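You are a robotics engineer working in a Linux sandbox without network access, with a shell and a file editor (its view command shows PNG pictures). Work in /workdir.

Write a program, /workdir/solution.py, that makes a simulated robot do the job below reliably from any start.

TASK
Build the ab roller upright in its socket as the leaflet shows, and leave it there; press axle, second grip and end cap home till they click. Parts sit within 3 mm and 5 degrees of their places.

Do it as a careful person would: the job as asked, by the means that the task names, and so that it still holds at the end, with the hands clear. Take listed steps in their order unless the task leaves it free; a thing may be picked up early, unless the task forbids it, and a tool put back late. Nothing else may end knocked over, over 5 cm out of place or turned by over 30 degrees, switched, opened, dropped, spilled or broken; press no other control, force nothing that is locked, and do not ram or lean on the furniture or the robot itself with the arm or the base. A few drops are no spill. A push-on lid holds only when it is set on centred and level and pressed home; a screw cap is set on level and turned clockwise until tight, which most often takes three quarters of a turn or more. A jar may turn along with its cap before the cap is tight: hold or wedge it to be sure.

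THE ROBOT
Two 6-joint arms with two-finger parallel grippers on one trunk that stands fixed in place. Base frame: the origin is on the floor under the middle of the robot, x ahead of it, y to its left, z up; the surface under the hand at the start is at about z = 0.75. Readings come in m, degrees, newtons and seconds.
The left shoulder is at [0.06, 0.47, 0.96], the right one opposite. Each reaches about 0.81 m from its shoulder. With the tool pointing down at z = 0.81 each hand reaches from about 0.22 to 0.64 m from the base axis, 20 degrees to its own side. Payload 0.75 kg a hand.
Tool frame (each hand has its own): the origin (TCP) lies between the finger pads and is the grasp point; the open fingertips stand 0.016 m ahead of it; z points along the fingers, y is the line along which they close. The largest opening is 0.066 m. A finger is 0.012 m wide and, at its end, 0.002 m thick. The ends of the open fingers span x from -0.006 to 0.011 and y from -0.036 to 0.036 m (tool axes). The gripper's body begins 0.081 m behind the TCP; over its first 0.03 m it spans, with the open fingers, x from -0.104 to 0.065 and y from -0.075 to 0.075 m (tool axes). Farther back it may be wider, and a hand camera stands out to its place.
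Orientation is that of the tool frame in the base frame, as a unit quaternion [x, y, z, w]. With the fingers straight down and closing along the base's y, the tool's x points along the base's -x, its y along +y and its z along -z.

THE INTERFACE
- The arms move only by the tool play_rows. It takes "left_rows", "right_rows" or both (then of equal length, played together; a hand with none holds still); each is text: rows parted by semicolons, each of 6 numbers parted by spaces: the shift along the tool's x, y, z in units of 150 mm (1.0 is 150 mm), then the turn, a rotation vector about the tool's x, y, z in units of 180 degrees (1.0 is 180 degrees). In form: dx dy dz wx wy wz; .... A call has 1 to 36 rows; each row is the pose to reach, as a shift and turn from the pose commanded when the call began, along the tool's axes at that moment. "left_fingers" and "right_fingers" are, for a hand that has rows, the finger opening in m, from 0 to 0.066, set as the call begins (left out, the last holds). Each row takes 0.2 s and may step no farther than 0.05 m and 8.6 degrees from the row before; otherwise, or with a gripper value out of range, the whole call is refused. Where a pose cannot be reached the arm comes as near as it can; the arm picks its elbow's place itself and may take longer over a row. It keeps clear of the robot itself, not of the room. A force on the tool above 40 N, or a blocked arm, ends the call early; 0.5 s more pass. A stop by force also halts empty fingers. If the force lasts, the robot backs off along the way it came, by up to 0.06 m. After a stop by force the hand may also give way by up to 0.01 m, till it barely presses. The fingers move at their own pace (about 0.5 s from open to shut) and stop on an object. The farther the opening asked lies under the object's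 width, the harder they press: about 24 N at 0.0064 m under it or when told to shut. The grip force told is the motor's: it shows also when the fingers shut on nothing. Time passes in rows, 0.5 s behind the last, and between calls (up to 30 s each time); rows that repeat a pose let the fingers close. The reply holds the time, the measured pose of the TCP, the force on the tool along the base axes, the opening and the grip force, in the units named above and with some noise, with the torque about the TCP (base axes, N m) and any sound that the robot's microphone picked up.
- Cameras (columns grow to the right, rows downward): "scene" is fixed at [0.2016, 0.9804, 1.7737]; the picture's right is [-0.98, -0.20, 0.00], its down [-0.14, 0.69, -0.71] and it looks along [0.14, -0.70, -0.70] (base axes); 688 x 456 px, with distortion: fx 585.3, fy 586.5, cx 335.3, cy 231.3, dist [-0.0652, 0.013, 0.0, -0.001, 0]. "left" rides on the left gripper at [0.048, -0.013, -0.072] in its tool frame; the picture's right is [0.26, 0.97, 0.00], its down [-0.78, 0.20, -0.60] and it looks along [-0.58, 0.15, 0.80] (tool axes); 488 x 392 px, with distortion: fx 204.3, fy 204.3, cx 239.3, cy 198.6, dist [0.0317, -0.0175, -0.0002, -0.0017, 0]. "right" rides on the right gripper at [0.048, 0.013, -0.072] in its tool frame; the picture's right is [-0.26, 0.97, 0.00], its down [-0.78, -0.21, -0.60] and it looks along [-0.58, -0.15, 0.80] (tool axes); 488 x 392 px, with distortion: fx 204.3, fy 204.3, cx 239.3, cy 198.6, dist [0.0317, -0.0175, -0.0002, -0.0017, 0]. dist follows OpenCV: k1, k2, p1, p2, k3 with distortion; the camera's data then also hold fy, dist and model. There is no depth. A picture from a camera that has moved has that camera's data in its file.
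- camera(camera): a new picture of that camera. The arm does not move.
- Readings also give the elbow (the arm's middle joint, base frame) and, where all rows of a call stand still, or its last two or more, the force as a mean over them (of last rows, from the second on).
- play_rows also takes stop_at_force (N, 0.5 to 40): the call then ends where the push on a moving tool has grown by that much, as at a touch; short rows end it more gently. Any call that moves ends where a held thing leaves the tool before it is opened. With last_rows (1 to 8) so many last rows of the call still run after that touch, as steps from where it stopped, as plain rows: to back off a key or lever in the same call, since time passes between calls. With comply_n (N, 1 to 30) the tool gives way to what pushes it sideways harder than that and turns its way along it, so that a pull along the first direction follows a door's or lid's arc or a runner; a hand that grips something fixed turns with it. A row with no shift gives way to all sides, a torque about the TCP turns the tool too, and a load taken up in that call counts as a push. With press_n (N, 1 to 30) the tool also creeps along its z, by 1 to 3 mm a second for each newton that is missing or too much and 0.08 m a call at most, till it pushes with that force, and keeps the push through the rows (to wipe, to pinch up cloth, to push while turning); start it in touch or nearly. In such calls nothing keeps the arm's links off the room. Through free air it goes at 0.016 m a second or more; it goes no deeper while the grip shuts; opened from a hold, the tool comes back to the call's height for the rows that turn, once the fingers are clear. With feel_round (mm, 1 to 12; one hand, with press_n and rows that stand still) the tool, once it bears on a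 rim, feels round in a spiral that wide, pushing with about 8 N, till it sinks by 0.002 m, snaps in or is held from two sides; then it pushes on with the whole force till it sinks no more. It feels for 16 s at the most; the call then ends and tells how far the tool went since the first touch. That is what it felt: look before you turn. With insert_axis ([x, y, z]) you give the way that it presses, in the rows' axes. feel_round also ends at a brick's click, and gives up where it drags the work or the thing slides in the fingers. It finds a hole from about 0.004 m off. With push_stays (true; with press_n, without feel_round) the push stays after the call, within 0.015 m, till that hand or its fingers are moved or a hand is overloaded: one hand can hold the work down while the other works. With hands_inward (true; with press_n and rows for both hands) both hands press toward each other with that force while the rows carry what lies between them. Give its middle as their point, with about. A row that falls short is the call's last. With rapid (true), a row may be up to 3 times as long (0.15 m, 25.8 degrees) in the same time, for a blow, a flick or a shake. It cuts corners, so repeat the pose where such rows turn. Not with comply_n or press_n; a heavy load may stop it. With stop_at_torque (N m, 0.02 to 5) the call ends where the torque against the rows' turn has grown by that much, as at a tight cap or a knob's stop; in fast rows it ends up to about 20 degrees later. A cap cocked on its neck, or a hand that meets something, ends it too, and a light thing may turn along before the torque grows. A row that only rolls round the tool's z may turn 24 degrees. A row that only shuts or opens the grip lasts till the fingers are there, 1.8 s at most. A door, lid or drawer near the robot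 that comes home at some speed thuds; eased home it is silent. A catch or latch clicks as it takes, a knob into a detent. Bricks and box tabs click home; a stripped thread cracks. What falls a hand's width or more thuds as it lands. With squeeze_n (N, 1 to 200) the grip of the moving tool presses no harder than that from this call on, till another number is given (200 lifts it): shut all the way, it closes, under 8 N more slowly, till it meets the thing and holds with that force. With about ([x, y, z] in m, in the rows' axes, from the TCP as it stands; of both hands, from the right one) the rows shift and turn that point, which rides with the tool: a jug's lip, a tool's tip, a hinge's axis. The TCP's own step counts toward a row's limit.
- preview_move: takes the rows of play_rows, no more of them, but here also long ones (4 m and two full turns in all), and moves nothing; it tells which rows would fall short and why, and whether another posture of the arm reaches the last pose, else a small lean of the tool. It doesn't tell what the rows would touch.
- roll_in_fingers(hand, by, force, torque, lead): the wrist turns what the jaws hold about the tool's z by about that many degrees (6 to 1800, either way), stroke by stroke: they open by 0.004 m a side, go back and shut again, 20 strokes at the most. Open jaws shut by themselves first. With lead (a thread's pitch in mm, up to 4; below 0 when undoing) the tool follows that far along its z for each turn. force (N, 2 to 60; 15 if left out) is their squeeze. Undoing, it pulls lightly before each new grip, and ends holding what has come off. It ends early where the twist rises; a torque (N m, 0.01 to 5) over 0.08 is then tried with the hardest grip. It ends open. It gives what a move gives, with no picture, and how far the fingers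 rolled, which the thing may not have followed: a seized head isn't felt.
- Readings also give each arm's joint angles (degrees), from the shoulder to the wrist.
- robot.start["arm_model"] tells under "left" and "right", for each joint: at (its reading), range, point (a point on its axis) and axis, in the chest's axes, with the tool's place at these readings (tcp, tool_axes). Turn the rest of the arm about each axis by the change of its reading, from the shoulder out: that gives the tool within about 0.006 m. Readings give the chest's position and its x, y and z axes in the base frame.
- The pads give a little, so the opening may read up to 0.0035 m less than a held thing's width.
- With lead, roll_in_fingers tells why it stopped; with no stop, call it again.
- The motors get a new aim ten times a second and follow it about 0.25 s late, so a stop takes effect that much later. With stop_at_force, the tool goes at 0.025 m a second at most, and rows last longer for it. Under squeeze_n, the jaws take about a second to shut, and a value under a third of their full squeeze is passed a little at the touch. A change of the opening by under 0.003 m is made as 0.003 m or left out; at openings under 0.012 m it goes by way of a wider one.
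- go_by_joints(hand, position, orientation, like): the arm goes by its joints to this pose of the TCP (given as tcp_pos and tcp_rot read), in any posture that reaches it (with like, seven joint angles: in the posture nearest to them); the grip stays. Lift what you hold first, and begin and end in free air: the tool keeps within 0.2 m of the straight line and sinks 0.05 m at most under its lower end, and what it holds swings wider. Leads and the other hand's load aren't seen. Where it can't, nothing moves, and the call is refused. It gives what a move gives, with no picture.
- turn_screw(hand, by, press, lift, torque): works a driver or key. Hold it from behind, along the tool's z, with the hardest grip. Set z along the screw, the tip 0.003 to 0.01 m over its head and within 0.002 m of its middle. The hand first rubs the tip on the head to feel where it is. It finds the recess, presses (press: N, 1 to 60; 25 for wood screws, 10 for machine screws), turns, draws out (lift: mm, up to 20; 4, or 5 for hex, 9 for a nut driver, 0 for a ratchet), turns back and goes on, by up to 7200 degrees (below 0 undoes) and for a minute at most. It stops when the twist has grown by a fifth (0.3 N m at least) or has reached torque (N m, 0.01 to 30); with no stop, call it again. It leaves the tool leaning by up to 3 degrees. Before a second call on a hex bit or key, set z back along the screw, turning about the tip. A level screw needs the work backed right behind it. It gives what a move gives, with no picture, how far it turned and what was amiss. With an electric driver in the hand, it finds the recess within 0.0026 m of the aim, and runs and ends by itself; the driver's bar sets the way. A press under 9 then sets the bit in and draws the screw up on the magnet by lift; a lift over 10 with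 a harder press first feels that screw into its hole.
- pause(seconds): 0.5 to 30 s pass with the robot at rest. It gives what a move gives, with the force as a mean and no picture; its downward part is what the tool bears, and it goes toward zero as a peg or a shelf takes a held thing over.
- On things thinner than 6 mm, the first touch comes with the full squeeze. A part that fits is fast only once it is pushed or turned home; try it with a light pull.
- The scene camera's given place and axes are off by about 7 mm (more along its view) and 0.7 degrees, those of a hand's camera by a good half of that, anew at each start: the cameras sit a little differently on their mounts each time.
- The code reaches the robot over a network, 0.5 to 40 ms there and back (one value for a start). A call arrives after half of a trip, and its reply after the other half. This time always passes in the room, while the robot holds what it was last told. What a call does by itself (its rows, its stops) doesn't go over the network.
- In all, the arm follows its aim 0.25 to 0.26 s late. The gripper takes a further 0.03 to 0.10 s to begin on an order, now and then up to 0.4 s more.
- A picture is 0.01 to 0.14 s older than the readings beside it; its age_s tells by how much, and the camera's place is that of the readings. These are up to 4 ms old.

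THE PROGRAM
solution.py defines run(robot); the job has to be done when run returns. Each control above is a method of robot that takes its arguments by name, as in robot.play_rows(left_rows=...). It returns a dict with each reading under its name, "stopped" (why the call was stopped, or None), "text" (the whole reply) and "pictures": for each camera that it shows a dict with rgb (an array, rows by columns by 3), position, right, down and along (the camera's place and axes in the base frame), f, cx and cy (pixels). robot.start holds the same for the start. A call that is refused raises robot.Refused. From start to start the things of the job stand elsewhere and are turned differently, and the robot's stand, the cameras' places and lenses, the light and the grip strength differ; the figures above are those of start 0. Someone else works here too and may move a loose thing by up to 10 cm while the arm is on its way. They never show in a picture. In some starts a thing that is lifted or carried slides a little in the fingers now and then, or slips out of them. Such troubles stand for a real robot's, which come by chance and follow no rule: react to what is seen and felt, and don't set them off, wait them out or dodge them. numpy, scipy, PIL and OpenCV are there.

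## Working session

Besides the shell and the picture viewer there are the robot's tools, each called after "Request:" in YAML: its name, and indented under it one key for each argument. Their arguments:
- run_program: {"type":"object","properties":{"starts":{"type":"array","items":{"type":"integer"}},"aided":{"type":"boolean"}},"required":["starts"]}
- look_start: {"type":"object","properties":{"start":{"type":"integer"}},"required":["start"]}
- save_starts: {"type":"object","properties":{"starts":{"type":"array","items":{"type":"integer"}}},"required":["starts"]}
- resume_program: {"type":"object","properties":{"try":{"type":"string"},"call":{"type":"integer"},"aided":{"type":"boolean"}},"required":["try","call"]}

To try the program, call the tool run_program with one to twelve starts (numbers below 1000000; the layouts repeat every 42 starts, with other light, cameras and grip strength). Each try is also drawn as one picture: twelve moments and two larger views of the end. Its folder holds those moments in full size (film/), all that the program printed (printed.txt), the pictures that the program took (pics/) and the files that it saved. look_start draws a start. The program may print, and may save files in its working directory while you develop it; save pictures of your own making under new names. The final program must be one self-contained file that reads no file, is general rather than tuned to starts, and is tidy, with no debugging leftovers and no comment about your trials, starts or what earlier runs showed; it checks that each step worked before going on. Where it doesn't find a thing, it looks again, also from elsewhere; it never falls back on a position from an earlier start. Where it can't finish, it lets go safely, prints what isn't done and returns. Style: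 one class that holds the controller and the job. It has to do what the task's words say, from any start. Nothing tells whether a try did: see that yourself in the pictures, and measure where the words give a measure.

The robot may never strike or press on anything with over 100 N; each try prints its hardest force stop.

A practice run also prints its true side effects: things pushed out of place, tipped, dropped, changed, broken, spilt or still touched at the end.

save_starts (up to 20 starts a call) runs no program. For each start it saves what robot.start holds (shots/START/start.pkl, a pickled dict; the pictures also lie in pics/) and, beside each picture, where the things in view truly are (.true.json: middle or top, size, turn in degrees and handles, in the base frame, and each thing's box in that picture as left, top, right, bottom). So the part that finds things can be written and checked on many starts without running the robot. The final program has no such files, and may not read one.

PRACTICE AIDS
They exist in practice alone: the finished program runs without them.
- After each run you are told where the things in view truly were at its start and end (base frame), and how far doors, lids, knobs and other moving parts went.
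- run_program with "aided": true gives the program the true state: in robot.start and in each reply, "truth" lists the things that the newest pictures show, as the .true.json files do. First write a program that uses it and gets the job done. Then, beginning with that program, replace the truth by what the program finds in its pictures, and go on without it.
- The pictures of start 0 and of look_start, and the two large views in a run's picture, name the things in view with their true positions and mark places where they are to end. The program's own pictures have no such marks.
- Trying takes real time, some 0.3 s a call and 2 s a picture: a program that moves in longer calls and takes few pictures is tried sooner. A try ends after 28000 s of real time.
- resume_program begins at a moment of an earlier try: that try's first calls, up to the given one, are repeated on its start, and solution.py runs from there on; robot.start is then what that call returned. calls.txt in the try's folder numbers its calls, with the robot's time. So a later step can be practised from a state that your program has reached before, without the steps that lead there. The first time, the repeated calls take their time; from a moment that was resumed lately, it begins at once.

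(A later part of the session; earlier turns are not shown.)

```bash
cd /workdir && cat src/c_motion.py src/d_look.py
```

```text
class Builder:
    """Drives both arms and builds the roller."""

    def __init__(self, robot):
        self.robot = robot
        self.random = np.random.default_rng(0)
        self.arms = [Record(name=name, side=side, shoulder=SHOULDER * [1, side, 1], moved=np.zeros(12),
                            camera_offset=np.zeros(3), load=None, grasp=None)
                     for name, side in SIDES.items()]
        self.parts = []
        self.boxes = [PLATFORM]
        self.socket = self.stack = self.board = None
        self.steps = list(STEPS)
        self.threaded = None  # the part that is on the stack but not yet known to be home
        self.surveyed = self.in_doubt = self.clicked = False
        self.read(robot.start)
        for arm in self.arms:
            arm.stated_mount = np.linalg.inv(forward(arm, arm.q)) @ camera_pose(robot.start["pictures"][arm.name])

    # ------------------------------------------------------------ moving

    def other(self, arm):
        return self.arms[arm is self.arms[0]]

    def read(self, reply):
        self.clicked |= any(sound in reply["text"].partition("heard:")[2] for sound in ("snap", "click"))
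        for arm in self.arms:
            q = np.delete(reply[f"{arm.name}_joint angles"], 2) * joint_signs(arm) * DEG
            miss = reply[f"{arm.name}_tcp_pos"] - forward(arm, q)[:3, 3]
            arm.q = q + np.linalg.pinv(jacobian(arm, q)[:3]) @ miss
            arm.opening = reply[f"{arm.name}_opening"]
            arm.force = np.array(reply.get(f"{arm.name}_mean force", reply[f"{arm.name}_ft_force"]))
            if arm.load:
                arm.load.pose = tool_pose(arm) @ arm.grasp

    def anchor(self, arm):
        """Command the pose the arm is in, so that later rows start from a known one."""
        arm.command = arm.q + sag_and_play(arm, arm.q)[0]
        pose = forward(arm, arm.command)
        self.read(self.robot.go_by_joints(
            hand=arm.name, position=pose[:3, 3].tolist(), orientation=Rotation.from_matrix(pose[:3, :3]).as_quat().tolist(),
            like=np.insert(arm.command * joint_signs(arm) / DEG, 2, 0).tolist()))

    def play(self, arm, commands, opening=None):
        """Send joint commands as rows."""
        commands = np.vstack([spaced(arm, a, b, 0.045) for a, b in zip([arm.command, *commands], commands)])
        for first in range(0, len(commands), 36):
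            batch = commands[first:first + 36]
            moves = np.linalg.inv(forward(arm, arm.command)) @ forward(arm, batch)
            rows = np.c_[moves[:, :3, 3] / 0.15, Rotation.from_matrix(moves[:, :3, :3]).as_rotvec() / np.pi]
            order = {f"{arm.name}_rows": "; ".join(" ".join(f"{value:.7f}" for value in row) for row in rows)}
            if opening is not None:
                order[f"{arm.name}_fingers"] = opening
            reply = self.robot.play_rows(**order)
            arm.command = batch[-1]
            self.read(reply)
            if reply["stopped"] or "out of reach" in reply["text"]:
                self.anchor(arm)
                raise RuntimeError(f"the {arm.name} arm stopped short: {reply['stopped'] or 'out of reach'}")
            for holder in self.arms:
                if holder.load and not has_hold(holder, holder.load):
                    raise RuntimeError(f"the {holder.load.kind} has left the fingers")

    def set_fingers(self, arm, opening):
        self.play(arm, [arm.command] * 4, opening)

    def follow(self, arm, path):
        """Move through true joint angles. The command leads each joint by its sag and its friction."""
        commands = []
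        path = np.array(path) - joint_offsets(arm)
        for before, q in zip([arm.q, *path], path):
            sag, play = sag_and_play(arm, q)
            commands.append(q + sag + play * np.tanh((q - before) / (0.1 * DEG)))
        self.play(arm, commands + commands[-1:])

    def settle(self, arm, pose, tolerance=MM, rounds=8):
        """Correct the pose of the tool, or of what it holds, until the readings agree with it."""
        tip = arm.grasp if arm.load else np.eye(4)
        for _ in range(rounds):
            if pose_gap(tool_pose(arm) @ tip, pose @ tip) < tolerance:
                break
            miss = inverse(arm, pose) - joints(arm)
            sag, play = sag_and_play(arm, arm.q)
            slack = np.maximum(0, 0.8 * play - np.sign(miss) * (arm.command - arm.q - sag))
            self.play(arm, [arm.command + 0.8 * miss + slack * np.clip(miss / (0.3 * DEG), -1, 1)] * 2)

    def slide(self, arm, pose, stride=0.012):
        """Move the tool along a straight line."""
        path = inverse(arm, line(tool_pose(arm), pose, stride))
        if not within_limits(path, 6 * DEG).all() or np.abs(np.diff([joints(arm), *path], axis=0)).max() > 1:
            raise RuntimeError(f"the {arm.name} arm cannot move straight on")
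        self.follow(arm, path)

    def inset(self, points):
        """How far inside the board's edge points lie, seen from above."""
        return -outside(np.abs(local(self.board, points) - BOARD_MIDDLE)[..., :2] - BOARD_HALF[:2])

    def clearance(self, arm, postures, opening=None, obstacles=None):
        """The room around the arm in each posture: as it is, or empty with a given opening among given parts."""
        centres, radii = arm_balls(arm, postures, arm.opening if opening is None else opening)
        fingertips = np.flatnonzero((radii < 0.01) & (obstacles is not None))
        if obstacles is None:
            obstacles = without(self.parts, arm.load)
            if arm.load:
                inner, radius = part_balls(arm.load)
                centres = np.concatenate([centres, apply(forward(arm, np.atleast_2d(postures)) @ arm.grasp, inner)], 1)
                radii = np.r_[radii, np.full(len(inner), radius)]
        floor = centres[..., 2] - TABLE_Z
        if self.board is not None:
            floor = np.minimum(floor, box_distance((self.board @ shift(BOARD_MIDDLE), BOARD_HALF), centres))
        floor[:, fingertips] = 0.011 + 4 * floor[:, fingertips]  # when grasping they have to come close to it
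        other = self.other(arm)
        (spots,), sizes = arm_balls(other, joints(other), other.opening)
        spots, sizes = spots[sizes > 0.01], sizes[sizes > 0.01]
        gaps = [floor, (cdist(centres.reshape(-1, 3), spots) - sizes - 0.025).min(1).reshape(floor.shape)]
        gaps += [np.where(radii < BONE, part_distance(Record(pose=shift(arm.shoulder), drums=STAND), centres), np.inf)]
        gaps += [box_distance(box, centres) for box in self.boxes] + [part_distance(part, centres) for part in obstacles]
        return (np.min(gaps, 0) - radii).min(1)

    def route(self, arm, goal):
        """Postures that lead to the goal with room to spare."""
        start = joints(arm)
        ends = np.array([start, goal])
        room = self.clearance(arm, ends)

        def is_free(a, b):
            path = spaced(arm, a, b, 0.012)
            away = np.abs(path[:, None] - ends).max(-1)
            needed = np.minimum((room - 0.004 + 0.04 * away).min(1), 0.03)
            return (self.clearance(arm, path) > needed).all()

        def extend(ways, via):
            """Lead one of the known ways on to a posture, if that can be done."""
            for way in ways[:1] + sorted(ways[1:], key=lambda way: effort(way[-1] - via))[:3]:
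                if is_free(way[-1], via):
                    ways.append(way + [via])
                    return True
            return False

        if is_free(start, goal):
            return [goal]
        outward, homeward = [[start]], [[goal]]
        for spread in np.linspace(0.2, 1, 9):
            blend = self.random.uniform(-0.4, 1.4, (200, 1)).clip(0, 1)
            vias = np.clip(start + blend * (goal - start) + self.random.normal(0, spread, (200, 6)), JOINT_LOW, JOINT_HIGH)
            vias = vias[self.clearance(arm, vias) > 0.04]
            if arm.load:  # it stays over the table, in case it slips
                vias = vias[self.inset(forward(arm, vias)[:, :3, 3]) > 0.06 - 0.12 * spread]
            for via in vias[np.argsort(effort(vias - start) + effort(vias - goal))][:40]:
                if extend(outward, via) & extend(homeward, via):
                    return outward[-1][1:] + homeward[-1][-2::-1]
        self.note("noway", arm, room, start / DEG, goal / DEG, forward(arm, ends)[:, :3, 3])
        raise RuntimeError(f"the {arm.name} arm has no free way")

    def travel(self, arm, goal):
        """Move through free air to a posture."""
        for posture in self.route(arm, goal):
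            self.follow(arm, spaced(arm, joints(arm), posture, 0.028, eased=True))

    def park(self, arm):
        position = PARKING * [1, arm.side, 1]
        goal = inverse(arm, shift(position) @ turn(Z, heading(position - arm.shoulder)) @ turn(Y, np.pi))
        if effort(goal - joints(arm)) > 0.1:
            self.travel(arm, goal)

    def park_both(self):
        for arm in self.arms:
            self.park(arm)

    # ------------------------------------------------------------ looking

    def shoot(self, arm):
        picture = self.robot.camera(camera=arm.name)["pictures"][arm.name]
        return new_view(arm, picture, self.other(arm))

    def vantages(self, arm, target, near, far, elevations, count=4000):
        """Postures from which the camera has a clear sight of a point, and its line of sight from each."""
        draw = self.random.uniform
        tools = (turn(Z, heading(target - arm.shoulder) + draw(-80, 80, count) * DEG)
                 @ turn(Y, draw(80, 200, count) * DEG) @ turn(Z, draw(-np.pi, np.pi, count)))
        camera = mount(arm)
        sights = tools[:, :3, :3] @ camera[:3, :3] @ unit(Z - 0.3 * Y)
        eyes = target - draw(near, far, (count, 1)) * sights
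        tools[:, :3, 3] = eyes - tools[:, :3, :3] @ camera[:3, 3]
        postures = inverse(arm, tools)
        dip = np.arcsin(-sights[:, 2]) / DEG
        keep = np.flatnonzero(np.isfinite(strain(postures)) & (dip > elevations[0]) & (dip < elevations[1]))
        keep = keep[self.clearance(arm, postures[keep]) > 0.04]
        if not len(keep):
            raise RuntimeError(f"the {arm.name} camera has nowhere to look from")
        return postures[keep], target - eyes[keep]

    def look_down_on(self, arm, target, near, broadside_to=np.zeros(3)):
        """A picture of a spot on the table, past the stack."""
        postures, sights = self.vantages(arm, target, near, 0.5, (25, 90), 8000)
        rays = target - sights[:, None] * np.linspace(0.2, 1, 8)[:, None]
        cost = (0.5 * strain(postures) + 0.5 * effort(postures - arm.q) + 15 * np.linalg.norm(sights, axis=1)
                + 3 * ramp(part_distance(self.stack, rays).min(1), 0.06, 0)
                + 3 * unit(sights)[:, 2] + 5 * np.abs(unit(sights) @ broadside_to))
        self.travel(arm, postures[cost.argmin()])
        return self.shoot(arm)

    def sweep(self):
        """Pictures of the whole board from both hands."""
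        views = []
        for arm in self.arms:
            for y in (0.40, 0.23, 0.06):
                position = [0.31, arm.side * y, 1.05] + self.random.uniform(-0.015, 0.015, 3)
                self.travel(arm, inverse(arm, shift(position) @ turn(Y, 184 * DEG)))
                views.append(self.shoot(arm))
            self.park(arm)
        return views

    def find_landmarks(self, views):
        """Find the brightly coloured parts and make the views agree on where they are."""
        sightings = {}
        for view, (kind, count) in product(views, (("wheel", 2), ("spacer", 1), ("cap", 1))):
            for score, xy, _ in candidates([view], kind, count, 0.4):
                key = kind, kind == "wheel" and xy[1] > 0
                sightings.setdefault(key, []).append(Record(score=score, view=view, spot=np.r_[xy, LOOKS[kind][1]]))
        marks = []
        for (kind, _), seen in sightings.items():
            groups = [[other for other in seen if np.linalg.norm(other.spot - one.spot) < 0.07] for one in seen]
            group = max(groups, key=lambda group: sum(one.score ** 2 for one in group))
            centre = np.mean([one.spot for one in group], 0)
            mark = loosen(new_part(kind, shift([*centre[:2], BOARD_Z])), RESTING)
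            mark.pixels = {id(one.view): project(one.view, one.spot) for one in reversed(group)}
            marks.append(mark)

        def match(view, mark, *_):
            count = 2 * (id(view) in mark.pixels)
            point = apply(mark.pose, Z * (LOOKS[mark.kind][1] - BOARD_Z))
            return (np.tile(point, (count, 1)), np.tile(mark.pixels.get(id(view), (0, 0)), (count, 1)),
                    np.eye(2)[:count], np.full(count, 4.0))

        if not marks:
            raise RuntimeError("the parts are not in sight")
        adjust(views, marks, marks, marks + self.arms + views, (40, 20, 10), match)
        adjust(views, marks, marks, marks + self.arms + views, (6, 4, 3))
        return [mark for mark in marks if agreement(views, mark, marks)[0] > CONVINCING]

    def find_furniture(self, views):
        """Find the board, which has the socket in it, and the leaflet that stands behind it."""
        top = shift(BOARD_MIDDLE * [1, 1, 0])
        self.board = best_rectangle(views, shift(self.socket.pose[:3, 3]) @ turn(Z, np.arange(-30, 30, 0.25) * DEG) @ top,
                                    BOARD_HALF) @ np.linalg.inv(top)
        x, angle = lattice(np.arange(0.15, 0.34, 0.004), np.arange(-24, 25) * DEG).T
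        feet = self.board @ shift(np.outer(x, X) + Z * (TABLE_Z - BOARD_Z)) @ turn(Z, angle)
        sheet = best_rectangle(views, feet @ turn(Y, -LEAFLET_SLOPE) @ shift(X * LEAFLET_HALF[0]), LEAFLET_HALF)
        sheet = best_rectangle(views, sheet @ shift(np.outer(np.arange(-0.3, 0.3, 0.003), Y)), LEAFLET_HALF)
        self.boxes = [PLATFORM, (sheet @ shift(-Z * LEAFLET_HALF[2]), LEAFLET_HALF)]
        self.boxes += [(self.board @ shift(at), np.array(half)) for at, half in FIXTURES]

    def open_ground(self):
        """The grid cells where a part that is not yet listed could lie."""
        if self.board is None:
            return True
        cells = np.dstack([GRID, np.full(GRID.shape[:2], BOARD_Z + 0.005)])
        sheet, half = self.boxes[1]
        _, across, depth = np.moveaxis(local(sheet, cells), -1, 0)
        return ((local(self.board, cells)[..., 0] > TABLE_FRONT) & ((depth > half[2]) | (np.abs(across) > half[1]))
                & (self.inset(cells) > -0.22) & (np.min([part_distance(part, cells) for part in self.parts], 0) > 0))

    def guesses(self, kind, views):
        """Poses where a part of this kind might roughly lie."""
        model = new_part(kind, np.eye(4))
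        lie = turn(Y, np.pi / 2) @ shift(-model.pivot)
        poses = [self.board @ shift(CRADLE) @ turn(Z, way * np.pi / 2) @ lie for way in (-1, 1) if kind == "axle"]
        for _, xy, angle in candidates(views, kind, 4, 0.2, self.open_ground()):
            spot = shift([*xy, BOARD_Z if self.board is None or self.inset(np.r_[xy, BOARD_Z]) > 0 else TABLE_Z])
            if kind in LYING:
                poses += [spot @ shift(Z * model.radius) @ turn(Z, angle + way) @ lie for way in (0, np.pi)]
            else:
                poses.append(spot)
        return poses

    def refit(self, part, views, rough=False):
        """Fit a loose part's pose to the pictures. Returns how well they show it there."""
        axes = part.pose[:3, :3]
        if part.kind == "axle":
            for size in (3, 1) if rough else (1,):
                search(views, part, self.parts, axes, size * np.r_[1.5 * MM, 2 * MM, 4 * MM, DEG, 0, 0],
                       size * np.r_[0.75 * MM, 0.5 * MM, MM, 0.5 * DEG, 1, 1])
        elif rough:
            loosen(part, np.r_[[0.01] * 3, 0.1, 0.1, 0] if part.kind in LYING else RESTING + [0, 0, MM, 0.01, 0.01, 0], axes)
            adjust(views, [part], self.parts, [part], (10, 7, 5, 3))
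        loosen(part, np.r_[[MM] * 3, 0.3 * DEG, 0.3 * DEG, 0], part.pose[:3, :3])
        adjust(views, [part], self.parts, [part], (3, 2, 2))
        if part.kind == "wheel":
            part.pose = part.pose @ turn(Z, spoke_angle(views, part.pose))
        return agreement(views, part, self.parts)[0]

    def find(self, kind, views):
        """The likeliest part of a kind that is not yet on the list, or None."""
        best, best_score = None, CONVINCING
        for pose in self.guesses(kind, views):
            part = new_part(kind, pose)
            score = self.refit(part, views, rough=True)
            if self.board is not None:  # far from the board it is more likely to be something else
                score -= 0.2 * ramp(self.inset(middle(part)), -0.04, -0.2)
            self.note("guess", part, score)
            if score > best_score and all(part_distance(other, middle(part)) > 0.003 for other in self.parts):
                best, best_score = part, score
        return best

    def tell_ends(self, part):
        """Take a close look at a long part from the side, to be sure which way round it lies."""
        arm = self.arms[int(middle(part)[1] < 0)]
        views = [self.look_down_on(arm, apply(part.pose, Z * share * part.length), 0.13, part.pose[:3, 2]) for share in (0.1, 0.9)]
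        self.park(arm)
        fits = []
        for part.pose in part.pose, part.pose @ shift(Z * part.length) @ turn(X, np.pi):
            fits.append((self.refit(part, views, rough=True), part.pose))
        score, part.pose = max(fits, key=lambda fit: fit[0])
        self.note("show", views, [part])
        self.note("ends", part, np.array([fit[0] for fit in fits]))
        if score < CONVINCING:
            raise RuntimeError(f"the {part.kind} is not where it was")
        part.ends_known = True

    def calibration_views(self, arm):
        """Pictures of the parts from postures as unlike each other as can be."""
        views = []
        wheels = [part for part in self.parts if part.kind == "wheel"]
        wheel = max(wheels or self.parts, key=lambda part: arm.side * middle(part)[1])
        for k in range(10):
            target = middle(wheel if k < 2 else self.socket)
            postures, _ = self.vantages(arm, target, 0.15, 0.27, (35, 90))
            known = np.array([view.q for view in views] + [arm.q])
            novelty = effort(postures[:, None] - known).min(1) - 0.3 * effort(postures - arm.q)
            self.travel(arm, postures[np.argmax(novelty - 0.15 * strain(postures))])
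            views.append(self.shoot(arm))
        self.park(arm)
        return views

    def calibrate(self, views, reaches):
        marks = [loosen(part, RESTING) for part in self.parts if part is not self.stack and lies_flat(part)]
        for mark in marks:
            mark.pose = shift([*middle(mark)[:2], BOARD_Z])
        adjust(views, marks, self.parts, marks + self.arms + views, reaches)
        for view in views:
            view.mask = open_mask(view)

    def survey(self):
        """Find the board and all parts, and calibrate the arms on them."""
        self.park_both()
        views = self.sweep()
        for arm in self.arms:
            own = [view for view in views if view.arm is arm]
            arm.moved = np.zeros(12)
            arm.camera_offset = camera_offset(own[0], np.max([view.maps[..., NOTHING] for view in own], 0))
            for view in own:
                situate(view)
                view.mask = open_mask(view)
            arm.lens, arm.window = own[0].lens, own[0].mask
        self.parts, self.board = self.find_landmarks(views), None
        stand = self.find("filled socket", views)
        if not stand:
            raise RuntimeError("the socket is not in sight")
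        self.socket = new_part("socket", shift([*stand.pose[:2, 3], BOARD_Z]))
        self.stack = stack_before(0, self.socket.pose)
        self.parts += [self.socket, self.stack]
        self.find_furniture(views)
        for _ in range(2):
            self.parts += filter(None, [self.find("guard", views)])
        close = [view for arm in self.arms for view in self.calibration_views(arm)]
        self.calibrate(views + close, (12, 8, 5, 3))
        self.stack.pose = self.socket.pose
        self.calibrate(views + close, (2, 2))
        if min(agreement(close, self.socket, self.parts)[0], self.refit(self.stack, close)) < 0.6:
            raise RuntimeError("the pictures do not agree on the socket")
        self.find_furniture(views + close)
        self.take_stock(views + close[::2])
        self.surveyed, self.in_doubt = True, False

    def take_stock(self, views):
        """List anew the parts that are still to be fitted."""
        self.parts = list(filter(None, [self.socket, self.stack, self.threaded]))
        for view in views:
            hide_part(view, self.stack)
        kinds = [kind for kind, _ in self.steps[bool(self.threaded):]]
        for kind in sorted(kinds, key=["wheel", "spacer", "cap", "guard", "grip", "axle"].index):
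            self.parts += filter(None, [self.find(kind, views)])
        self.note("survey", views)

    def look_around(self):
        """Look over the table again from new places, and take stock."""
        views = []
        self.park_both()
        for arm in self.arms:
            for x, y in ((0.05, 0.38), (0, 0.2), (0.15, 0.08), (-0.1, 0.06)):
                target = apply(self.board, np.array([x, arm.side * y, 0]) + self.random.normal(0, 0.02, 3) * [1, 1, 0])
                views.append(self.look_down_on(arm, target, 0.25))
            self.park(arm)
        self.take_stock(views)
        kind, seat = self.steps[0]
        if self.threaded or len(self.loose(kind)) < [name for name, _ in self.steps].count(kind):
            for arm in self.arms:
                self.watch(arm, self.stack.length, seat, joints(self.other(arm))[None])
            part = self.threaded or new_part(kind, self.stack.pose)
            self.parts = without(self.parts, part)
            self.threaded = None if self.seat_gap(part, seat) is None else part
            self.parts += filter(None, [self.threaded])
        self.in_doubt = False

    def note(self, *_):
        pass
```

```bash
cd /workdir && cat src/b_vision.py
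```

```text
# ---------------------------------------------------------------- pictures

def colour_maps(image):
    """How much each pixel looks like each material, 0 to 1. The layer of NOTHING holds the brightness."""
    hue, saturation, value = cv2.split(cv2.cvtColor(cv2.GaussianBlur(image, (0, 0), 0.6), cv2.COLOR_RGB2HSV))
    hue = (hue + 90) % 360 - 90
    light = value / np.percentile(value, 85)
    vivid = ramp(saturation, 0.35, 0.5) * ramp(light, 0.2, 0.35)
    return np.stack([
        value,
        ramp(light, 0.58, 0.42) * ramp(saturation * light, 0.22, 0.12),
        ramp(light, 0.42, 0.55) * ramp(saturation, 0.29, 0.2),
        ramp(hue, 22, 29) * ramp(hue, 60, 50) * ramp(saturation, 0.15, 0.32) * ramp(light, 0.25, 0.4),
        vivid * ramp(hue, 8, 13) * ramp(hue, 32, 27),
        vivid * ramp(hue + 15 * (saturation - 0.6), 38, 43) * ramp(hue, 72, 62),
        vivid * ramp(hue, -22, -12) * ramp(hue, 14, 9)], -1).astype(np.float32)


def pixel(lens, points):
    """Pixels of points given in the camera's frame."""
    depth = np.maximum(points[..., 2], MM)
    x, y = np.clip(points[..., 0] / depth, -9, 9), np.clip(points[..., 1] / depth, -9, 9)
    k1, k2, p1, p2, k3 = lens.distortion
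    r2 = np.minimum(x * x + y * y, 2.8)
    gain = 1 + r2 * (k1 + r2 * (k2 + r2 * k3))
    return np.stack([x * gain + 2 * p1 * x * y + p2 * (r2 + 2 * x * x),
                     y * gain + 2 * p2 * x * y + p1 * (r2 + 2 * y * y)], -1) * lens.focal + lens.centre


def project(view, points):
    return pixel(view.lens, local(view.pose, points))


def sample(image, pixels):
    shape = pixels.shape[:-1] + image.shape[2:]
    if not pixels.size:
        return np.zeros(shape, np.float32)
    spots = pixels.reshape(-1, pixels.shape[-2], 2).astype(np.float32)
    return cv2.remap(image, spots, None, cv2.INTER_LINEAR, borderMode=cv2.BORDER_REPLICATE).reshape(shape)


def hide_hull(mask, lens, corners):
    corners = corners[corners[:, 2] > 0.004]
    if len(corners) > 2:
        cv2.fillConvexPoly(mask, cv2.convexHull(pixel(lens, corners).astype(np.int32)), 0)


def hide_part(view, part):
    for radius, low, high in part.drums:
        a, z = lattice(np.arange(0, 360, 15) * DEG, [low, high]).T
        rims = apply(part.pose, np.c_[radius * np.cos(a), radius * np.sin(a), z])
        hide_hull(view.mask, view.lens, local(view.pose, rims))


def hide_fingers(mask, lens, tool, opening):
    """Blank the fingers of a tool, whose pose is given in the camera's frame."""
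    for side in (-1, 1):
        hide_hull(mask, lens, apply(tool, (FINGER_HULL + Y * opening / 2) * [1, side, 1]))


def open_mask(view):
    """The pixels that neither the view's own fingers nor the other arm cover."""
    mask = np.zeros(view.image.shape[:2], np.float32)
    mask[3:-3, 3:-3] = 1
    hide_fingers(mask, view.lens, np.linalg.inv(mount(view.arm)), view.opening)
    other, q, opening = view.beside
    q = q + joint_offsets(other)
    hide_fingers(mask, view.lens, np.linalg.inv(view.pose) @ forward(other, q), opening)
    (centres,), radii = arm_balls(other, q, opening)
    fingers = 2 * len(FINGER_BALLS)
    for centre, radius in zip(local(view.pose, centres[fingers:]), radii[fingers:]):
        hide_hull(mask, view.lens, centre + radius * unit(lattice(*[[-1, 0, 1]] * 3)))
    return mask


def camera_pose(picture):
    axes = np.array([picture["right"], picture["down"], picture["along"]]).T
    return pose_of(picture["position"], Rotation.from_matrix(axes).as_matrix())


def situate(view):
    """Place a view by its arm's calibration, and note how it would follow a change of that."""
    q = view.q + joint_offsets(view.arm)
    tool = forward(view.arm, q)
    camera = tool @ mount(view.arm)
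    view.pose = twist(view.basis @ view.moved, camera[:3, 3]) @ camera
    by_joints = jacobian(view.arm, q)
    by_joints[:3] += np.cross(by_joints[3:].T, camera[:3, 3] - tool[:3, 3]).T
    view.link = np.c_[by_joints, np.kron(np.eye(2), tool[:3, :3])] * ARM_DOUBT


def new_view(arm, picture, other):
    image = np.asarray(picture["rgb"], np.float32) / 255
    lens = Record(focal=np.array([picture["f"], picture.get("fy", picture["f"])]),
                  centre=np.array([picture["cx"], picture["cy"]]), distortion=picture.get("dist", [0] * 5))
    view = Record(arm=arm, q=inverse(arm, camera_pose(picture) @ np.linalg.inv(arm.stated_mount)), lens=lens,
                  image=image, maps=colour_maps(image), opening=arm.opening, pivot=np.zeros(3),
                  beside=(other, other.q, other.opening))
    situate(loosen(view, VIEW_DOUBT))
    view.mask = open_mask(view)
    return view


def camera_offset(view, brightness):
    """Where the camera sits against its stated place, judged by the open fingers' outline."""
    u = np.r_[np.linspace(0, 0.92, 14), np.linspace(1.2, 1.8, 6), np.linspace(2.05, 2.99, 20)]
    k, tool = u.astype(int), np.linalg.inv(view.arm.stated_mount)
    along = FINGER_EDGE[k + 1] - FINGER_EDGE[k]
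    edge = FINGER_EDGE[k] + (u - k)[:, None] * along + Y * view.opening / 2
    best = np.zeros(3)
    for span, count, gap in ((16 * MM, 27, 3.0), (1.5 * MM, 13, 1.0)):
        offsets = best + lattice(*[np.linspace(-span, span, count)] * 3)
        score = 0
        for side in (-1, 1):
            at, ahead = (pixel(view.lens, apply(tool, p * [1, side, 1] - offsets[:, None]))
                         for p in (edge, edge + 0.01 * along))
            out = unit(ahead - at)[..., ::-1] * [-side, side] * gap
            score = score + (sample(brightness, at + out) - sample(brightness, at - out)).mean(1)
        best = offsets[score.argmax()]
    return best


def contour(part, view):
    """Points and tangents on a part's rims and flanks, about three pixels apart."""
    eye = local(part.pose, view.pose[:3, 3])
    density = view.lens.focal[0] / max(0.05, np.linalg.norm(eye - Z * part.length / 2)) / 3
    points, tangents = [], []
    for r0, z0, r1, z1, _ in part.profile:
        if r1 > 0:
            a = np.linspace(0, 2 * np.pi, int(np.clip(2 * np.pi * r1 * density, 24, 120)), endpoint=False)
            points.append(np.c_[r1 * np.cos(a), r1 * np.sin(a), np.full(len(a), z1)])
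            tangents.append(np.c_[-np.sin(a), np.cos(a), np.zeros(len(a))])
        if abs(z1 - z0) > 0.005 and np.hypot(*eye[:2]) > max(r0, r1):
            count = int(np.clip(abs(z1 - z0) * density, 1, 24))
            u = (np.arange(count) + 0.5) / count
            r = r0 + u * (r1 - r0)
            for side in (-1, 1):
                a = heading(eye) + side * np.arccos(r / np.hypot(*eye[:2]))
                points.append(np.c_[r * np.cos(a), r * np.sin(a), z0 + u * (z1 - z0)])
                tangents.append(np.tile(Z, (count, 1)))
    return apply(part.pose, np.vstack(points)), np.vstack(tangents) @ part.pose[:3, :3].T


def outline(view, part, scene):
    """Where a part should show a border of its colour: points, outward pixel normals, materials."""
    points, tangents = contour(part, view)
    keep = sample(view.mask, project(view, points)) > 0.9
    points, tangents = points[keep], tangents[keep]
    eye = view.pose[:3, 3]
    rays = unit(points - eye)
    across = unit(np.cross(rays, tangents))
    scene = [part] + without(scene, part)
    (depth_a, a), (depth_b, b) = (cast(scene, eye, rays + side * 0.001 * across) for side in (-1, 1))
    sunk = np.abs(np.minimum(depth_a, depth_b) - np.linalg.norm(points - eye, axis=1))
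    keep = np.where(a != b, sunk < 0.012, (sunk < 0.0005) & (part.carrier is view))
    flip = (b == DARK) | ((a != DARK) & (b > a))
    material = np.where(flip, b, a)
    keep &= material != ORANGE  # spokes, which are not modelled, break these borders up
    at = project(view, points)
    normals = unit(project(view, points + 1e-4 * tangents) - at)[:, ::-1] * [-1, 1]
    outward = ((project(view, points + 1e-4 * across) - at) * normals).sum(1) > 0
    normals[outward == flip] *= -1
    return points[keep], normals[keep], np.where(a == b, NOTHING, material)[keep]


def sharpness(view, at, normals):
    """How strong an edge runs through these pixels, 0 to 1."""
    along = normals[:, ::-1] * [-1, 1]
    step = sum(sample(view.image, at + k * along + 0.6 * normals)
               - sample(view.image, at + k * along - 0.6 * normals) for k in (-2, 0, 2))
    return np.tanh(np.linalg.norm(step, axis=-1) / 0.36)


def contrast(view, part, at, normals, material):
    """How much the picture looks like a border of the given material at these pixels, 0 to 1."""
    inner, outer = sample(view.maps, at - 1.6 * normals), sample(view.maps, at + 1.6 * normals)
    layer = np.broadcast_to(material, inner.shape[:-1])[..., None]
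    score = ramp(np.take_along_axis(inner - outer, layer, -1)[..., 0], 0, 0.6)
    darker = (outer[..., NOTHING] - inner[..., NOTHING]) / (outer[..., NOTHING] + 0.08)
    score = np.where(material == DARK, ramp(darker, 0.03, 0.35), score)
    score = np.where(material == NOTHING, ramp(np.abs(darker), 0.03, 0.35), score)
    steel = material == STEEL  # it mirrors its surroundings, so any edge may be its border
    score[..., steel] = sharpness(view, at[..., steel, :], normals[steel])
    if middle(part)[2] < BOARD_Z + 0.03:  # on the table it is smooth beyond the border, but not beyond a highlight
        score[..., steel] *= 1.5 * (1 - sharpness(view, at[..., steel, :] + 2 * normals[steel], normals[steel]))
    return score


def agreement(views, part, scene, moves=np.eye(4)[None]):
    """The share of a part's outline that the pictures bear out, after each of the given small moves."""
    total, count = np.zeros(len(moves)), 4
    for view in views:
        points, normals, material = outline(view, part, scene)
        if len(points):
            at = project(view, apply(moves, points))
            total += (contrast(view, part, at, normals, material) * sample(view.mask, at)).sum(1)
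            count += np.count_nonzero(material)
    return total / count


def search(views, part, scene, axes, spans, steps):
    """Try a lattice of shifts and turns along the given axes, and move the part to the best."""
    motions = lattice(*[np.arange(-round(span / step), round(span / step) + 1) * step
                        for span, step in zip(spans, steps)])
    pivot = apply(part.pose, part.pivot)
    moves = pose_of(pivot + motions[:, :3] @ axes.T,
                    Rotation.from_rotvec(motions[:, 3:] @ axes.T).as_matrix()) @ shift(-pivot)
    remote = ((motions / np.maximum(spans, steps)) ** 2).sum(1)
    part.pose = moves[np.argmax(agreement(views, part, scene, moves) - 0.03 * remote)] @ part.pose


def edges(view, part, scene, reach):
    """Match a part's outline to edges within reach (pixels): points, pixels, normals, weights."""
    points, normals, material = outline(view, part, scene)
    at = project(view, points)
    if not len(points):
        return points, at, normals, np.zeros(0)
    offsets = np.arange(-reach - 1.5, reach + 1.6, 0.5)
    line = at + offsets[:, None, None] * normals
    along = normals[:, ::-1] * [-1, 1]
    colour = np.mean([sample(view.image, line + k * along) for k in (-1, 0, 1)], 0)
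    slope = np.linalg.norm(colour[3:-1] - colour[1:-3] + (colour[4:] - colour[:-4]) / 2, axis=-1) / 2
    before, here, after, offsets, line = slope[:-2], slope[1:-1], slope[2:], offsets[3:-3], line[3:-3]
    score = (np.minimum(here, 0.15 + 0.1 * here) * (here >= before) * (here > after) * sample(view.mask, line)
             * contrast(view, part, line, normals, material) * np.exp(-0.5 * (offsets[:, None] / reach) ** 2))
    score[(np.abs(offsets[:, None]) > 1.1) & (material == STEEL)] = 0  # steel is streaked with highlights
    best = score.argmax(0), np.arange(len(points))
    offset = offsets[best[0]] + 0.25 * ((before - after) / np.minimum(before - 2 * here + after, -1e-9))[best]
    offset += 0.2 * (material == DARK)  # blur eats into dark things
    weight = ramp(score[best], 0, 0.08)
    keep = weight > 0.15
    return points[keep], (at + offset[:, None] * normals)[keep], normals[keep], weight[keep]


def loosen(node, spread, axes=np.eye(3)):
    """Let a fit move a part or a view by about this much along and about the given axes."""
    node.basis, node.moved = np.kron(np.eye(2), axes) * spread, np.zeros(6)
    return node


def adjust(views, parts, scene, free, reaches, match=edges):
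    """Move the free nodes (parts, views, arms) until the parts' outlines lie on the pictures' edges."""
    ends = np.cumsum([0] + [len(node.moved) for node in free])
    slots = {id(node): slice(a, b) for node, a, b in zip(free, ends, ends[1:])}
    for reach in reaches:
        rows, misses, weights = [], [], []
        for view in views:
            for part in parts:
                points, found, normals, weight = match(view, part, scene, reach)
                at = project(view, points)
                pull = np.stack([((project(view, points + 1e-5 * e) - at) * normals).sum(1) / 1e-5
                                 for e in (X, Y, Z)], 1)
                block = np.zeros((len(points), ends[-1]))
                for node, sign in ((part, 1), (part.carrier, 1), (view, -1)):
                    if id(node) in slots:
                        effect = sign * np.c_[pull, np.cross(points - apply(node.pose, node.pivot), pull)]
                        block[:, slots[id(node)]] += effect @ node.basis
                        if node is view and id(view.arm) in slots:
                            block[:, slots[id(view.arm)]] += effect @ view.link
                rows.append(block)
                misses.append(((found - at) * normals).sum(1))
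                weights.append(weight)
        rows, misses, weights = np.vstack(rows), np.concatenate(misses), np.concatenate(weights)
        moved = np.concatenate([node.moved for node in free])
        step = np.zeros_like(moved)
        for scale in np.geomspace(reach, max(0.5, reach / 5), 5):
            trust = weights / (1 + ((misses - rows @ step) / scale) ** 2) ** 2 / max(1, scale) ** 2
            step = np.linalg.solve(rows.T * trust @ rows + np.eye(len(step)), rows.T @ (trust * misses) - moved)
        for node in free:
            node.moved = node.moved + step[slots[id(node)]]
        for part in parts:
            if id(part) in slots:
                part.pose = twist(part.basis @ step[slots[id(part)]], apply(part.pose, part.pivot)) @ part.pose
        for view in views:
            before = view.pose
            situate(view)
            for part in parts:
                if part.carrier is view:
                    part.pose = view.pose @ np.linalg.inv(before) @ part.pose


def from_above(view, image, height):
    """A picture laid out on the grid at a height, and where the view has something to say."""
    at = project(view, np.dstack([GRID, np.full(GRID.shape[:2], height)]))
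    return sample(image, at), sample(view.mask, at)


def plan_view(views, material, height):
    """The mean of the views' colour maps on the grid, and where any of them sees it."""
    layers = [from_above(view, np.ascontiguousarray(view.maps[..., material]), height) for view in views]
    seen = sum(mask for _, mask in layers)
    return sum(layer * mask for layer, mask in layers) / (seen + 1e-3), np.minimum(seen, 1)


def mean_under(plan, stencil):
    values, seen = plan
    stencil = (stencil / stencil.sum()).astype(np.float32)
    return cv2.filter2D(values * seen, -1, stencil) / np.maximum(cv2.filter2D(seen, -1, stencil), 0.6)


def ring(inner, outer):
    r = CELL * np.hypot(*np.ogrid[-40:41, -40:41])
    return (r >= inner * MM) & (r <= outer * MM)


def bar(length, width, angle, aside=0):
    """A rectangular stencil (mm) lying along a heading, set off to its left."""
    size = int(np.hypot(length / 2, width / 2 + abs(aside)) * MM / CELL) + 1
    x, y = np.ogrid[-size:size + 1, -size:size + 1]
    along, across = x * np.cos(angle) + y * np.sin(angle), y * np.cos(angle) - x * np.sin(angle)
    return (np.abs(along) * CELL <= length * MM / 2) & (np.abs(across * CELL - aside * MM) <= width * MM / 2)


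def streak_maps(views, height):
    """Cosine and sine of twice the heading of colourless streaks, weighted by their strength."""
    total, seen = 0, 0
    for view in views:
        plain = cv2.erode(1 - view.maps[..., [DARK, WOOD, ORANGE, YELLOW, RED]].max(-1), np.ones((3, 3)))
        layers, mask = from_above(view, np.dstack([view.maps[..., NOTHING], plain]), height)
        gx, gy = np.gradient(layers[..., 0])
        total = total + np.array([gy * gy - gx * gx, -2 * gx * gy]) / (gx * gx + gy * gy + 1e-3) * layers[..., 1] * mask
        seen = seen + mask
    return [(layer / (seen + 1e-3), np.minimum(seen, 1)) for layer in total]


def likeness(views, kind):
    """How much each grid cell looks like the middle of such a part, and its heading there."""
    if kind in LYING:
        angles = np.arange(0, 180, 4 if kind == "axle" else 10) * DEG
        if kind == "axle":
            cosine, sine = streak_maps(views, 0.775)
            scores = [mean_under((cosine[0] * float(np.cos(2 * a)) + sine[0] * float(np.sin(2 * a)), sine[1]),
                                 bar(185, 12, a)) * 2 for a in angles]
        else:
            plan = plan_view(views, DARK, 0.776)
            scores = [mean_under(plan, bar(96, 28, a))
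                      - 0.5 * np.maximum(*(mean_under(plan, bar(90, 12, a, aside)) for aside in (-38, 38))) for a in angles]
        return np.max(scores, 0), angles[np.argmax(scores, 0)]
    material, height, body, around = LOOKS[kind]
    plan = plan_view(views, material, height)
    score = mean_under(plan, ring(*body)) - mean_under(plan, ring(*around))
    if kind == "filled socket":
        score += 0.5 * (mean_under(plan_view(views, DARK, 0.8), ring(0, 15))
                        + mean_under(plan_view(views, STEEL, BOARD_Z), ring(45, 70)) - 1.2)
    return score, np.zeros_like(score)


def candidates(views, kind, count, least, allowed=True):
    """The likeliest places of such a part, as (score, xy, heading)."""
    score, angle = likeness(views, kind)
    score, found = score * allowed, []
    for _ in range(count):
        cell = np.unravel_index(score.argmax(), score.shape)
        if score[cell] < least:
            break
        found.append((score[cell], GRID[cell], angle[cell]))
        score[np.linalg.norm(GRID - GRID[cell], axis=-1) < 0.035] = 0
    return found


def spoke_angle(views, pose):
    """The angle from a wheel's x axis to its nearest spoke."""
    a, r = lattice(np.arange(360) * DEG, [0.026, 0.034, 0.042]).T
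    points = apply(pose, np.c_[r * np.cos(a), r * np.sin(a), np.full(len(a), 0.019)])
    total, seen = np.zeros(90), np.full(90, 1e-3)
    for view in views:
        at = project(view, points)
        maps, mask = sample(view.maps, at), sample(view.mask, at)
        total += (maps[:, ORANGE] * maps[:, NOTHING] * mask).reshape(4, 90, 3).sum((0, 2))
        seen += mask.reshape(4, 90, 3).sum((0, 2))
    return np.angle((total / seen * np.exp(4j * np.arange(90) * DEG)).sum()) / 4




def best_rectangle(views, poses, half):
    """Of the given poses, the one where the border of a pale rectangle shows best."""
    u, side = lattice(np.linspace(-0.97, 0.97, 24), [-1, 1]).T
    border = np.vstack([np.c_[side, u, 0 * u], np.c_[u, side, 0 * u]]) * half
    outward = np.vstack([np.outer(side, X), np.outer(side, Y)]) * 0.005
    score = 0
    for view in views:
        inner, outer = (project(view, apply(poses, border + k * outward)) for k in (-1, 1))
        pale = np.ascontiguousarray(view.maps[..., STEEL])
        ground = view.mask * view.maps[..., WOOD]
        score = score + (np.maximum(sample(pale * view.mask, inner) - sample(pale, outer), 0) * sample(ground, outer)).sum(1)
    return poses[np.argmax(score)]
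```

```bash
cd /workdir && cat g21.py && cat dry.py && cat dev.py t2.py && cat sm.py
```

```text
from mb import *
b=Bench('runs/021_start21'); st=[s for s in b.S if s['what']=='look'][1]; b.restore(st); p=b.loose('grip')[0]
print(b.r.start['arm_model']['right']['range'], joint_offsets(b.arms[1])/DEG)
for arm in b.arms:
  rows=[]
  for hold,cost in holds('grip'):
    A=np.arange(-75,76,3); tools=p.pose@turn(Z,heading(-p.pose[2,:3])+A*DEG)@hold; tools=tools@shift(np.outer(.005*tools[:,2,1],Y)); q=inverse(arm,tools); qh=inverse(arm,shift(Z*HOVER)@tools)
    for k in np.flatnonzero((q[:,2]>27*DEG)&(q[:,1]<70*DEG)):
        (c,),r=arm_balls(arm,q[k],gape(p)); tip=(c[:,2]-r)[r<.01].min()-(middle(p)[2]-.0165); rest=(c[:,2]-r)[r>=.01].min()-TABLE_Z
        if tip>-.003: rows.append((q[k,1]/DEG,tip*1000,rest*1000,b.clearance(arm,q[k],gape(p),without(b.parts,p))[0]*1000,A[k],np.arccos(-hold[2,2])/DEG,cost,*(q[k,2:]/DEG),*(qh[k,3:]/DEG)))
  for r in sorted(rows)[:24]: print(arm.name,np.round(r,1))
"""python dry.py starts... : geometric dry run with perfect perception"""
import sys,os,pickle,time,traceback
from replay import load,Refused
from tr import truth
g=load(); globals().update({k:v for k,v in g.items() if not k.startswith('__')})
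KIND={'hand guard':'guard','roller wheel':'wheel','wheel spacer':'spacer','roller axle':'axle','bare roller grip':'grip','grip end cap':'cap'}
def true_part(t):
    k=KIND[t['name']]; p=new_part(k,np.eye(4)); R=Rotation.from_euler('ZX',[t['yaw'],t['tilt']],degrees=True).as_matrix()
    p.pose=pose_of(t['centre'],R)@turn(X,np.pi*(k=='axle'))@turn(Z,np.pi/4*(k=='wheel'))@shift(-Z*p.length/2); return p
class Fake:
    Refused=Refused
    def __init__(s,i): s.start=pickle.load(open(f'/workdir/shots/{i}/start.pkl','rb')); s.r=dict(s.start,pictures={}); s.C={}; s.log=[]; s.t=0; s.i=i
    def put(s,h):
        a=Record(side=SIDES[h],shoulder=SHOULDER*[1,SIDES[h],1]); s.log.append(0)
        s.r=dict(s.r,**{h+'_tcp_pos':s.C[h][:3,3].tolist(),h+'_joint angles':np.insert(inverse(a,s.C[h])*joint_signs(a)/DEG,2,0).tolist()}); return s.r
    def go_by_joints(s,hand,position,orientation,like): s.C[hand]=pose_of(position,Rotation.from_quat(orientation).as_matrix()); return s.put(hand)
    def play_rows(s,**kw):
        h='left' if 'left_rows' in kw else 'right'; rows=kw[h+'_rows'].split(';'); x=np.array(rows[-1].split(),float); s.t+=.55+.2*len(rows)
        A=np.array([[0]*6]+[r.split() for r in rows],float); R=Rotation.from_rotvec(A[:,3:]*np.pi)
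        assert np.linalg.norm(np.diff(A[:,:3],axis=0),axis=1).max()*.15<.0495 and (R[:-1].inv()*R[1:]).magnitude().max()<8.5*DEG
        if h+'_fingers' in kw: s.r=dict(s.r,**{h+'_opening':kw[h+'_fingers'] or s.w})
        s.C[h]=s.C[h]@pose_of(x[:3]*.15,Rotation.from_rotvec(x[3:]*np.pi).as_matrix()); return s.put(h)
    def pause(s,seconds): s.t+=seconds; return s.r
g['MOST_MISHAPS']=2; g['print']=(lambda *a:0) if len(sys.argv)>2 else print
g['sag_and_play']=lambda a,q:(np.zeros(6),np.zeros(6))
class Dry(Dev):
    quiet=True
    def note(s,tag,*a):
        if tag=='pick': s.story.append('%s:%s%.0f/%.1f'%(a[0].kind[:2],a[1].name[0].upper(),a[3],a[2]))
        if tag=='detour': s.story.append('>(%.0f)'%a[1] if a[3] else '>none')
        if tag=='watch' and (a[1]>.29 or abs(a[3])<.65): s.story.append('w%.0f,%.1f'%(a[1]*100,abs(a[3])))
        if tag=='noway': s.story.append(' '.join(map(fmt,a)).replace('\n',''))
        if tag=='trouble': s.story.append('!'+str(a[0]))
        if not s.quiet and tag not in('show','press','hover','lower','shut'): Dev.note(s,tag,*a)
    def survey(s):
        s.surveyed=True; T=truth(s.robot.i); N={t['name']:t for t in T}
        s.board=shift([*N['capped roller grip']['centre'][:2],BOARD_Z])@turn(Z,(N['ab roller board']['yaw']+90)*DEG)
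        s.socket=new_part('socket',shift(s.board[:3,3])); s.stack=stack_before(0,s.socket.pose)
        s.parts=[s.socket,s.stack]+[true_part(t) for t in T if t['name'] in KIND]
        for k in set(KIND.values()):
            if len(s.loose(k))<[a for a,_ in STEPS].count(k): raise SystemError('truth lacks '+k)
        l=N.get('ab roller leaflet'); foot=shift([*l['centre'][:2],TABLE_Z])@turn(Z,(l['yaw']+90)*DEG)@shift(-X*.0965) if l else s.board@shift([.21+max(0,local(s.board,middle(s.loose('grip')[0]))[0]-.14),0,-.012])
        s.boxes=[PLATFORM,(foot@turn(Y,-LEAFLET_SLOPE)@shift(LEAFLET_HALF*[1,0,-1]),LEAFLET_HALF)]+[(s.board@shift(a),np.array(h)) for a,h in FIXTURES]
        for a in s.arms:
            v=new_view(a,s.robot.start['pictures'][a.name],s.other(a)); a.lens,a.window=v.lens,v.mask
    def shoot(s,arm): return Record()
    def take_stock(s,v): pass
    def refit(s,part,*a,**k): s.robot.w=width(part); return 1
    def measure(s,arm,*a): return s.stack.pose
    def went_on(s,arm): return True
    def seat_gap(s,part,seat): part.pose=s.stack.pose@shift(Z*seat); s.robot.w=0; return 0
    def press(s,arm,*a): s.clicked|=(not arm.load) or not os.environ.get('TOP')
if __name__=='__main__':
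    A=list(map(int,sys.argv[1:])); Dry.quiet=len(A)>1
    for i in A:
        r=Fake(i); b=Dry(r); b.story=[]; t=time.time()
        try: b.build(); e='ok' if not b.steps else 'LEFT'
        except Exception as x:
            e='FAIL '+repr(x)
            if len(A)==1: traceback.print_exc()
        print(i,e,'%ds cpu%d'%(r.t,time.time()-t),' '.join(b.story),flush=True)


# ======== dev hooks
import pickle, time, traceback
cv2.setNumThreads(1)
np.set_printoptions(precision=2, suppress=True, linewidth=200)
class Logged:
    def __init__(s, r):
        s.r = r; s.start = r.start; s.Refused = r.Refused; s.log = [('start', {}, s.slim(r.start), None)]; s.b = None
    def slim(s, rep):
        rep = dict(rep); rep['pictures'] = {k: {a: b for a, b in p.items() if a != 'rgb'} for k, p in (rep.get('pictures') or {}).items()}
        return rep
    def __getattr__(s, name):
        def f(**kw):
            if len(s.log) > 3000: raise SystemError('too many calls')
            try: rep = getattr(s.r, name)(**kw)
            except s.r.Refused as e:
                s.log.append((name, kw, {'refused': str(e)}, None)); print('REFUSED', name, e); raise
            s.log.append((name, kw, s.slim(rep), None))
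            return rep
        return f
LIMIT = 1200
def run(robot):
    import sys, os, threading, faulthandler
    r = Logged(robot); keep = sys.stdout; sys.stdout = open('dev.txt', 'w', buffering=1)
    def bark():
        print('WATCHDOG'); faulthandler.dump_traceback(sys.stdout); pickle.dump(list(r.log), open('log.pkl', 'wb')); os._exit(3)
    dog = threading.Timer(LIMIT, bark); dog.daemon = True; dog.start(); t0 = time.time()
    try: dev_main(r)
    except Exception: print(traceback.format_exc())
    finally:
        dog.cancel(); import resource; print('real %.0f cpu %.0f mem %d' % (time.time() - t0, time.process_time(), resource.getrusage(0).ru_maxrss // 1024))
        pickle.dump(r.log, open('log.pkl', 'wb')); sys.stdout.close(); sys.stdout = keep

def overlay(view, parts, scene, crop=None, scale=1.0):
    im = (np.clip(view.image * (0.6 + 0.4 * view.mask[..., None]), 0, 1) ** 0.7 * 255).astype(np.uint8)[..., ::-1].copy()
    im = cv2.resize(im, None, fx=scale, fy=scale, interpolation=cv2.INTER_CUBIC)
    for p in parts:
        pts, n, m = outline(view, p, scene)
        at = project(view, pts); c = contrast(view, p, at, n, m)
        for (x, y), k in zip((at + .5) * scale - .5, c):
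            if 0 <= x < im.shape[1] - 1 and 0 <= y < im.shape[0] - 1: im[int(round(y)), int(round(x))] = (0, 255, 0) if k > .5 else (255, 0, 255)
    return im
def sheet(ims, name, cols=3):
    H = max(i.shape[0] for i in ims); W = max(i.shape[1] for i in ims)
    o = np.zeros(((len(ims) + cols - 1) // cols * H, min(cols, len(ims)) * W, 3), np.uint8)
    for k, i in enumerate(ims): o[k // cols * H:k // cols * H + i.shape[0], k % cols * W:k % cols * W + i.shape[1]] = i
    cv2.imwrite(name, o)
def desc(p): return '%s %s ax %s' % (p.kind, (middle(p) * 1000).round(1), (np.arcsin(np.clip(p.pose[:3, 2], -1, 1)) / DEG).round(1))
def fmt(a):
    if hasattr(a, 'kind'): return desc(a)
    if hasattr(a, 'shoulder'): return a.name
    if isinstance(a, tuple) and len(a) == 2 and np.shape(a[0]) == (4, 4): return str(motion_between(*a) * np.repeat([1000, 57.3], 3))
    if isinstance(a, float): return '%.4g' % a
    return str(a)
class Dev(Builder):
    out = ''; n = 0; verbose = False
    states = None
    def keep(s, what, **more):
        import copy
        if s.states is None: s.states = []
        arms = [{k: v for k, v in vars(a).items() if k != 'window'} for a in s.arms]
        s.states.append(copy.deepcopy(dict(what=what, call=len(s.robot.log) - 1, arms=arms, **more, **{k: getattr(s, k) for k in 'parts boxes socket stack board steps threaded clicked'.split()})))
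        pickle.dump(s.states, open(s.out + 'states.pkl', 'wb'))
    def measure(s, arm, *a, **k):
        s.keep('measure', arm=arm.name); return Builder.measure(s, arm, *a, **k)
    def seat_gap(s, part, seat):
        s.keep('seat', part=part, seat=seat); return Builder.seat_gap(s, part, seat)
    def pick(s, part, plan):
        s.keep('pick', part=part, arm=plan.arm.name, tool=plan.tool); return Builder.pick(s, part, plan)
    def look_around(s):
        s.keep('look'); return Builder.look_around(s)
    def note(s, tag, *a):
        if tag == 'survey':
            s.views = a[0]
            for p in s.parts: print(desc(p), '%.2f' % agreement(a[0], p, s.parts)[0], round(heading(p.pose[:3, 0]) / DEG))
            for arm in s.arms: print(arm.name, joint_offsets(arm) / DEG, arm.moved[6:], arm.camera_offset * 1000)
        elif tag == 'guess' and not s.verbose: pass
        elif tag == 'show':
            s.n += 1
            sheet([overlay(v, a[1], s.parts, scale=1.5) for v in a[0]], s.out + 'o%03d.jpg' % s.n, 2); print('  [o%03d]' % s.n, end=' ')
        else: print('#%d' % (len(s.robot.log) - 1), tag, *map(fmt, a))
LIMIT = 2700
def dev_main(r):
    b = r.b = Dev(r)
    b.build()
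"""python sm.py runs/019* : short summary of dev runs, with disturbances seen in the truth"""
import sys,pickle,re,os,numpy as np
for run in sys.argv[1:]:
    if not os.path.exists(run+'/dev.txt'): print(run,'no dev.txt'); continue
    L=open(run+'/dev.txt').read().split('\n'); out=[]; last=None
    for l in L:
        m=re.search(r'#(\d+) (\w+) (.*)',l)
        if not m:
            if re.match(r'Traceback|\w*Error|WATCH|real|The roller|Not done|REFUSED',l): out.append('|'+l[:150])
            continue
        n,tag,r=m.groups()
        if tag=='pick': w=r.split(']')[2].split(); out.append('#%s %s:%s%s/%.1f'%(n,r[:2],w[0][0].upper(),w[2],float(w[1])))
        if tag=='detour': out.append('>'+r[:2]+('-none' if r.endswith('None') else ''))
        if tag=='trouble': out.append('\n   !!#%s %s\n  '%(n,r[:120]))
        if tag=='ends': out.append('ends'+r[r.rindex('['):])
        if tag=='push': out.append('PUSH')
        if tag=='press': last='%sN%s'%(r.split()[0],'*' if r.endswith('True') else '')
        if tag=='measure':
            s=np.array(r.split('slid [')[1].split(']')[0].split(),float); ag=np.array(r.split('[')[-1].split(']')[0].split(),float)
            if np.abs(s).max()>3.5: out.append('slid#%s%s'%(n,s.round().astype(int).tolist()))
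            if ag.reshape(2,-1).max(1).min()<.55: out.append('low#%s%s'%(n,ag.tolist()))
        if tag=='seated':
            out.append((last+' ' if last else '')+'=%.1f(%.2f)'%(float(r.split('[')[1].split(']')[0].split()[2]),float(r.split(']')[1].split()[0]))); last=None
    print(run[5:],' '.join(out))
```

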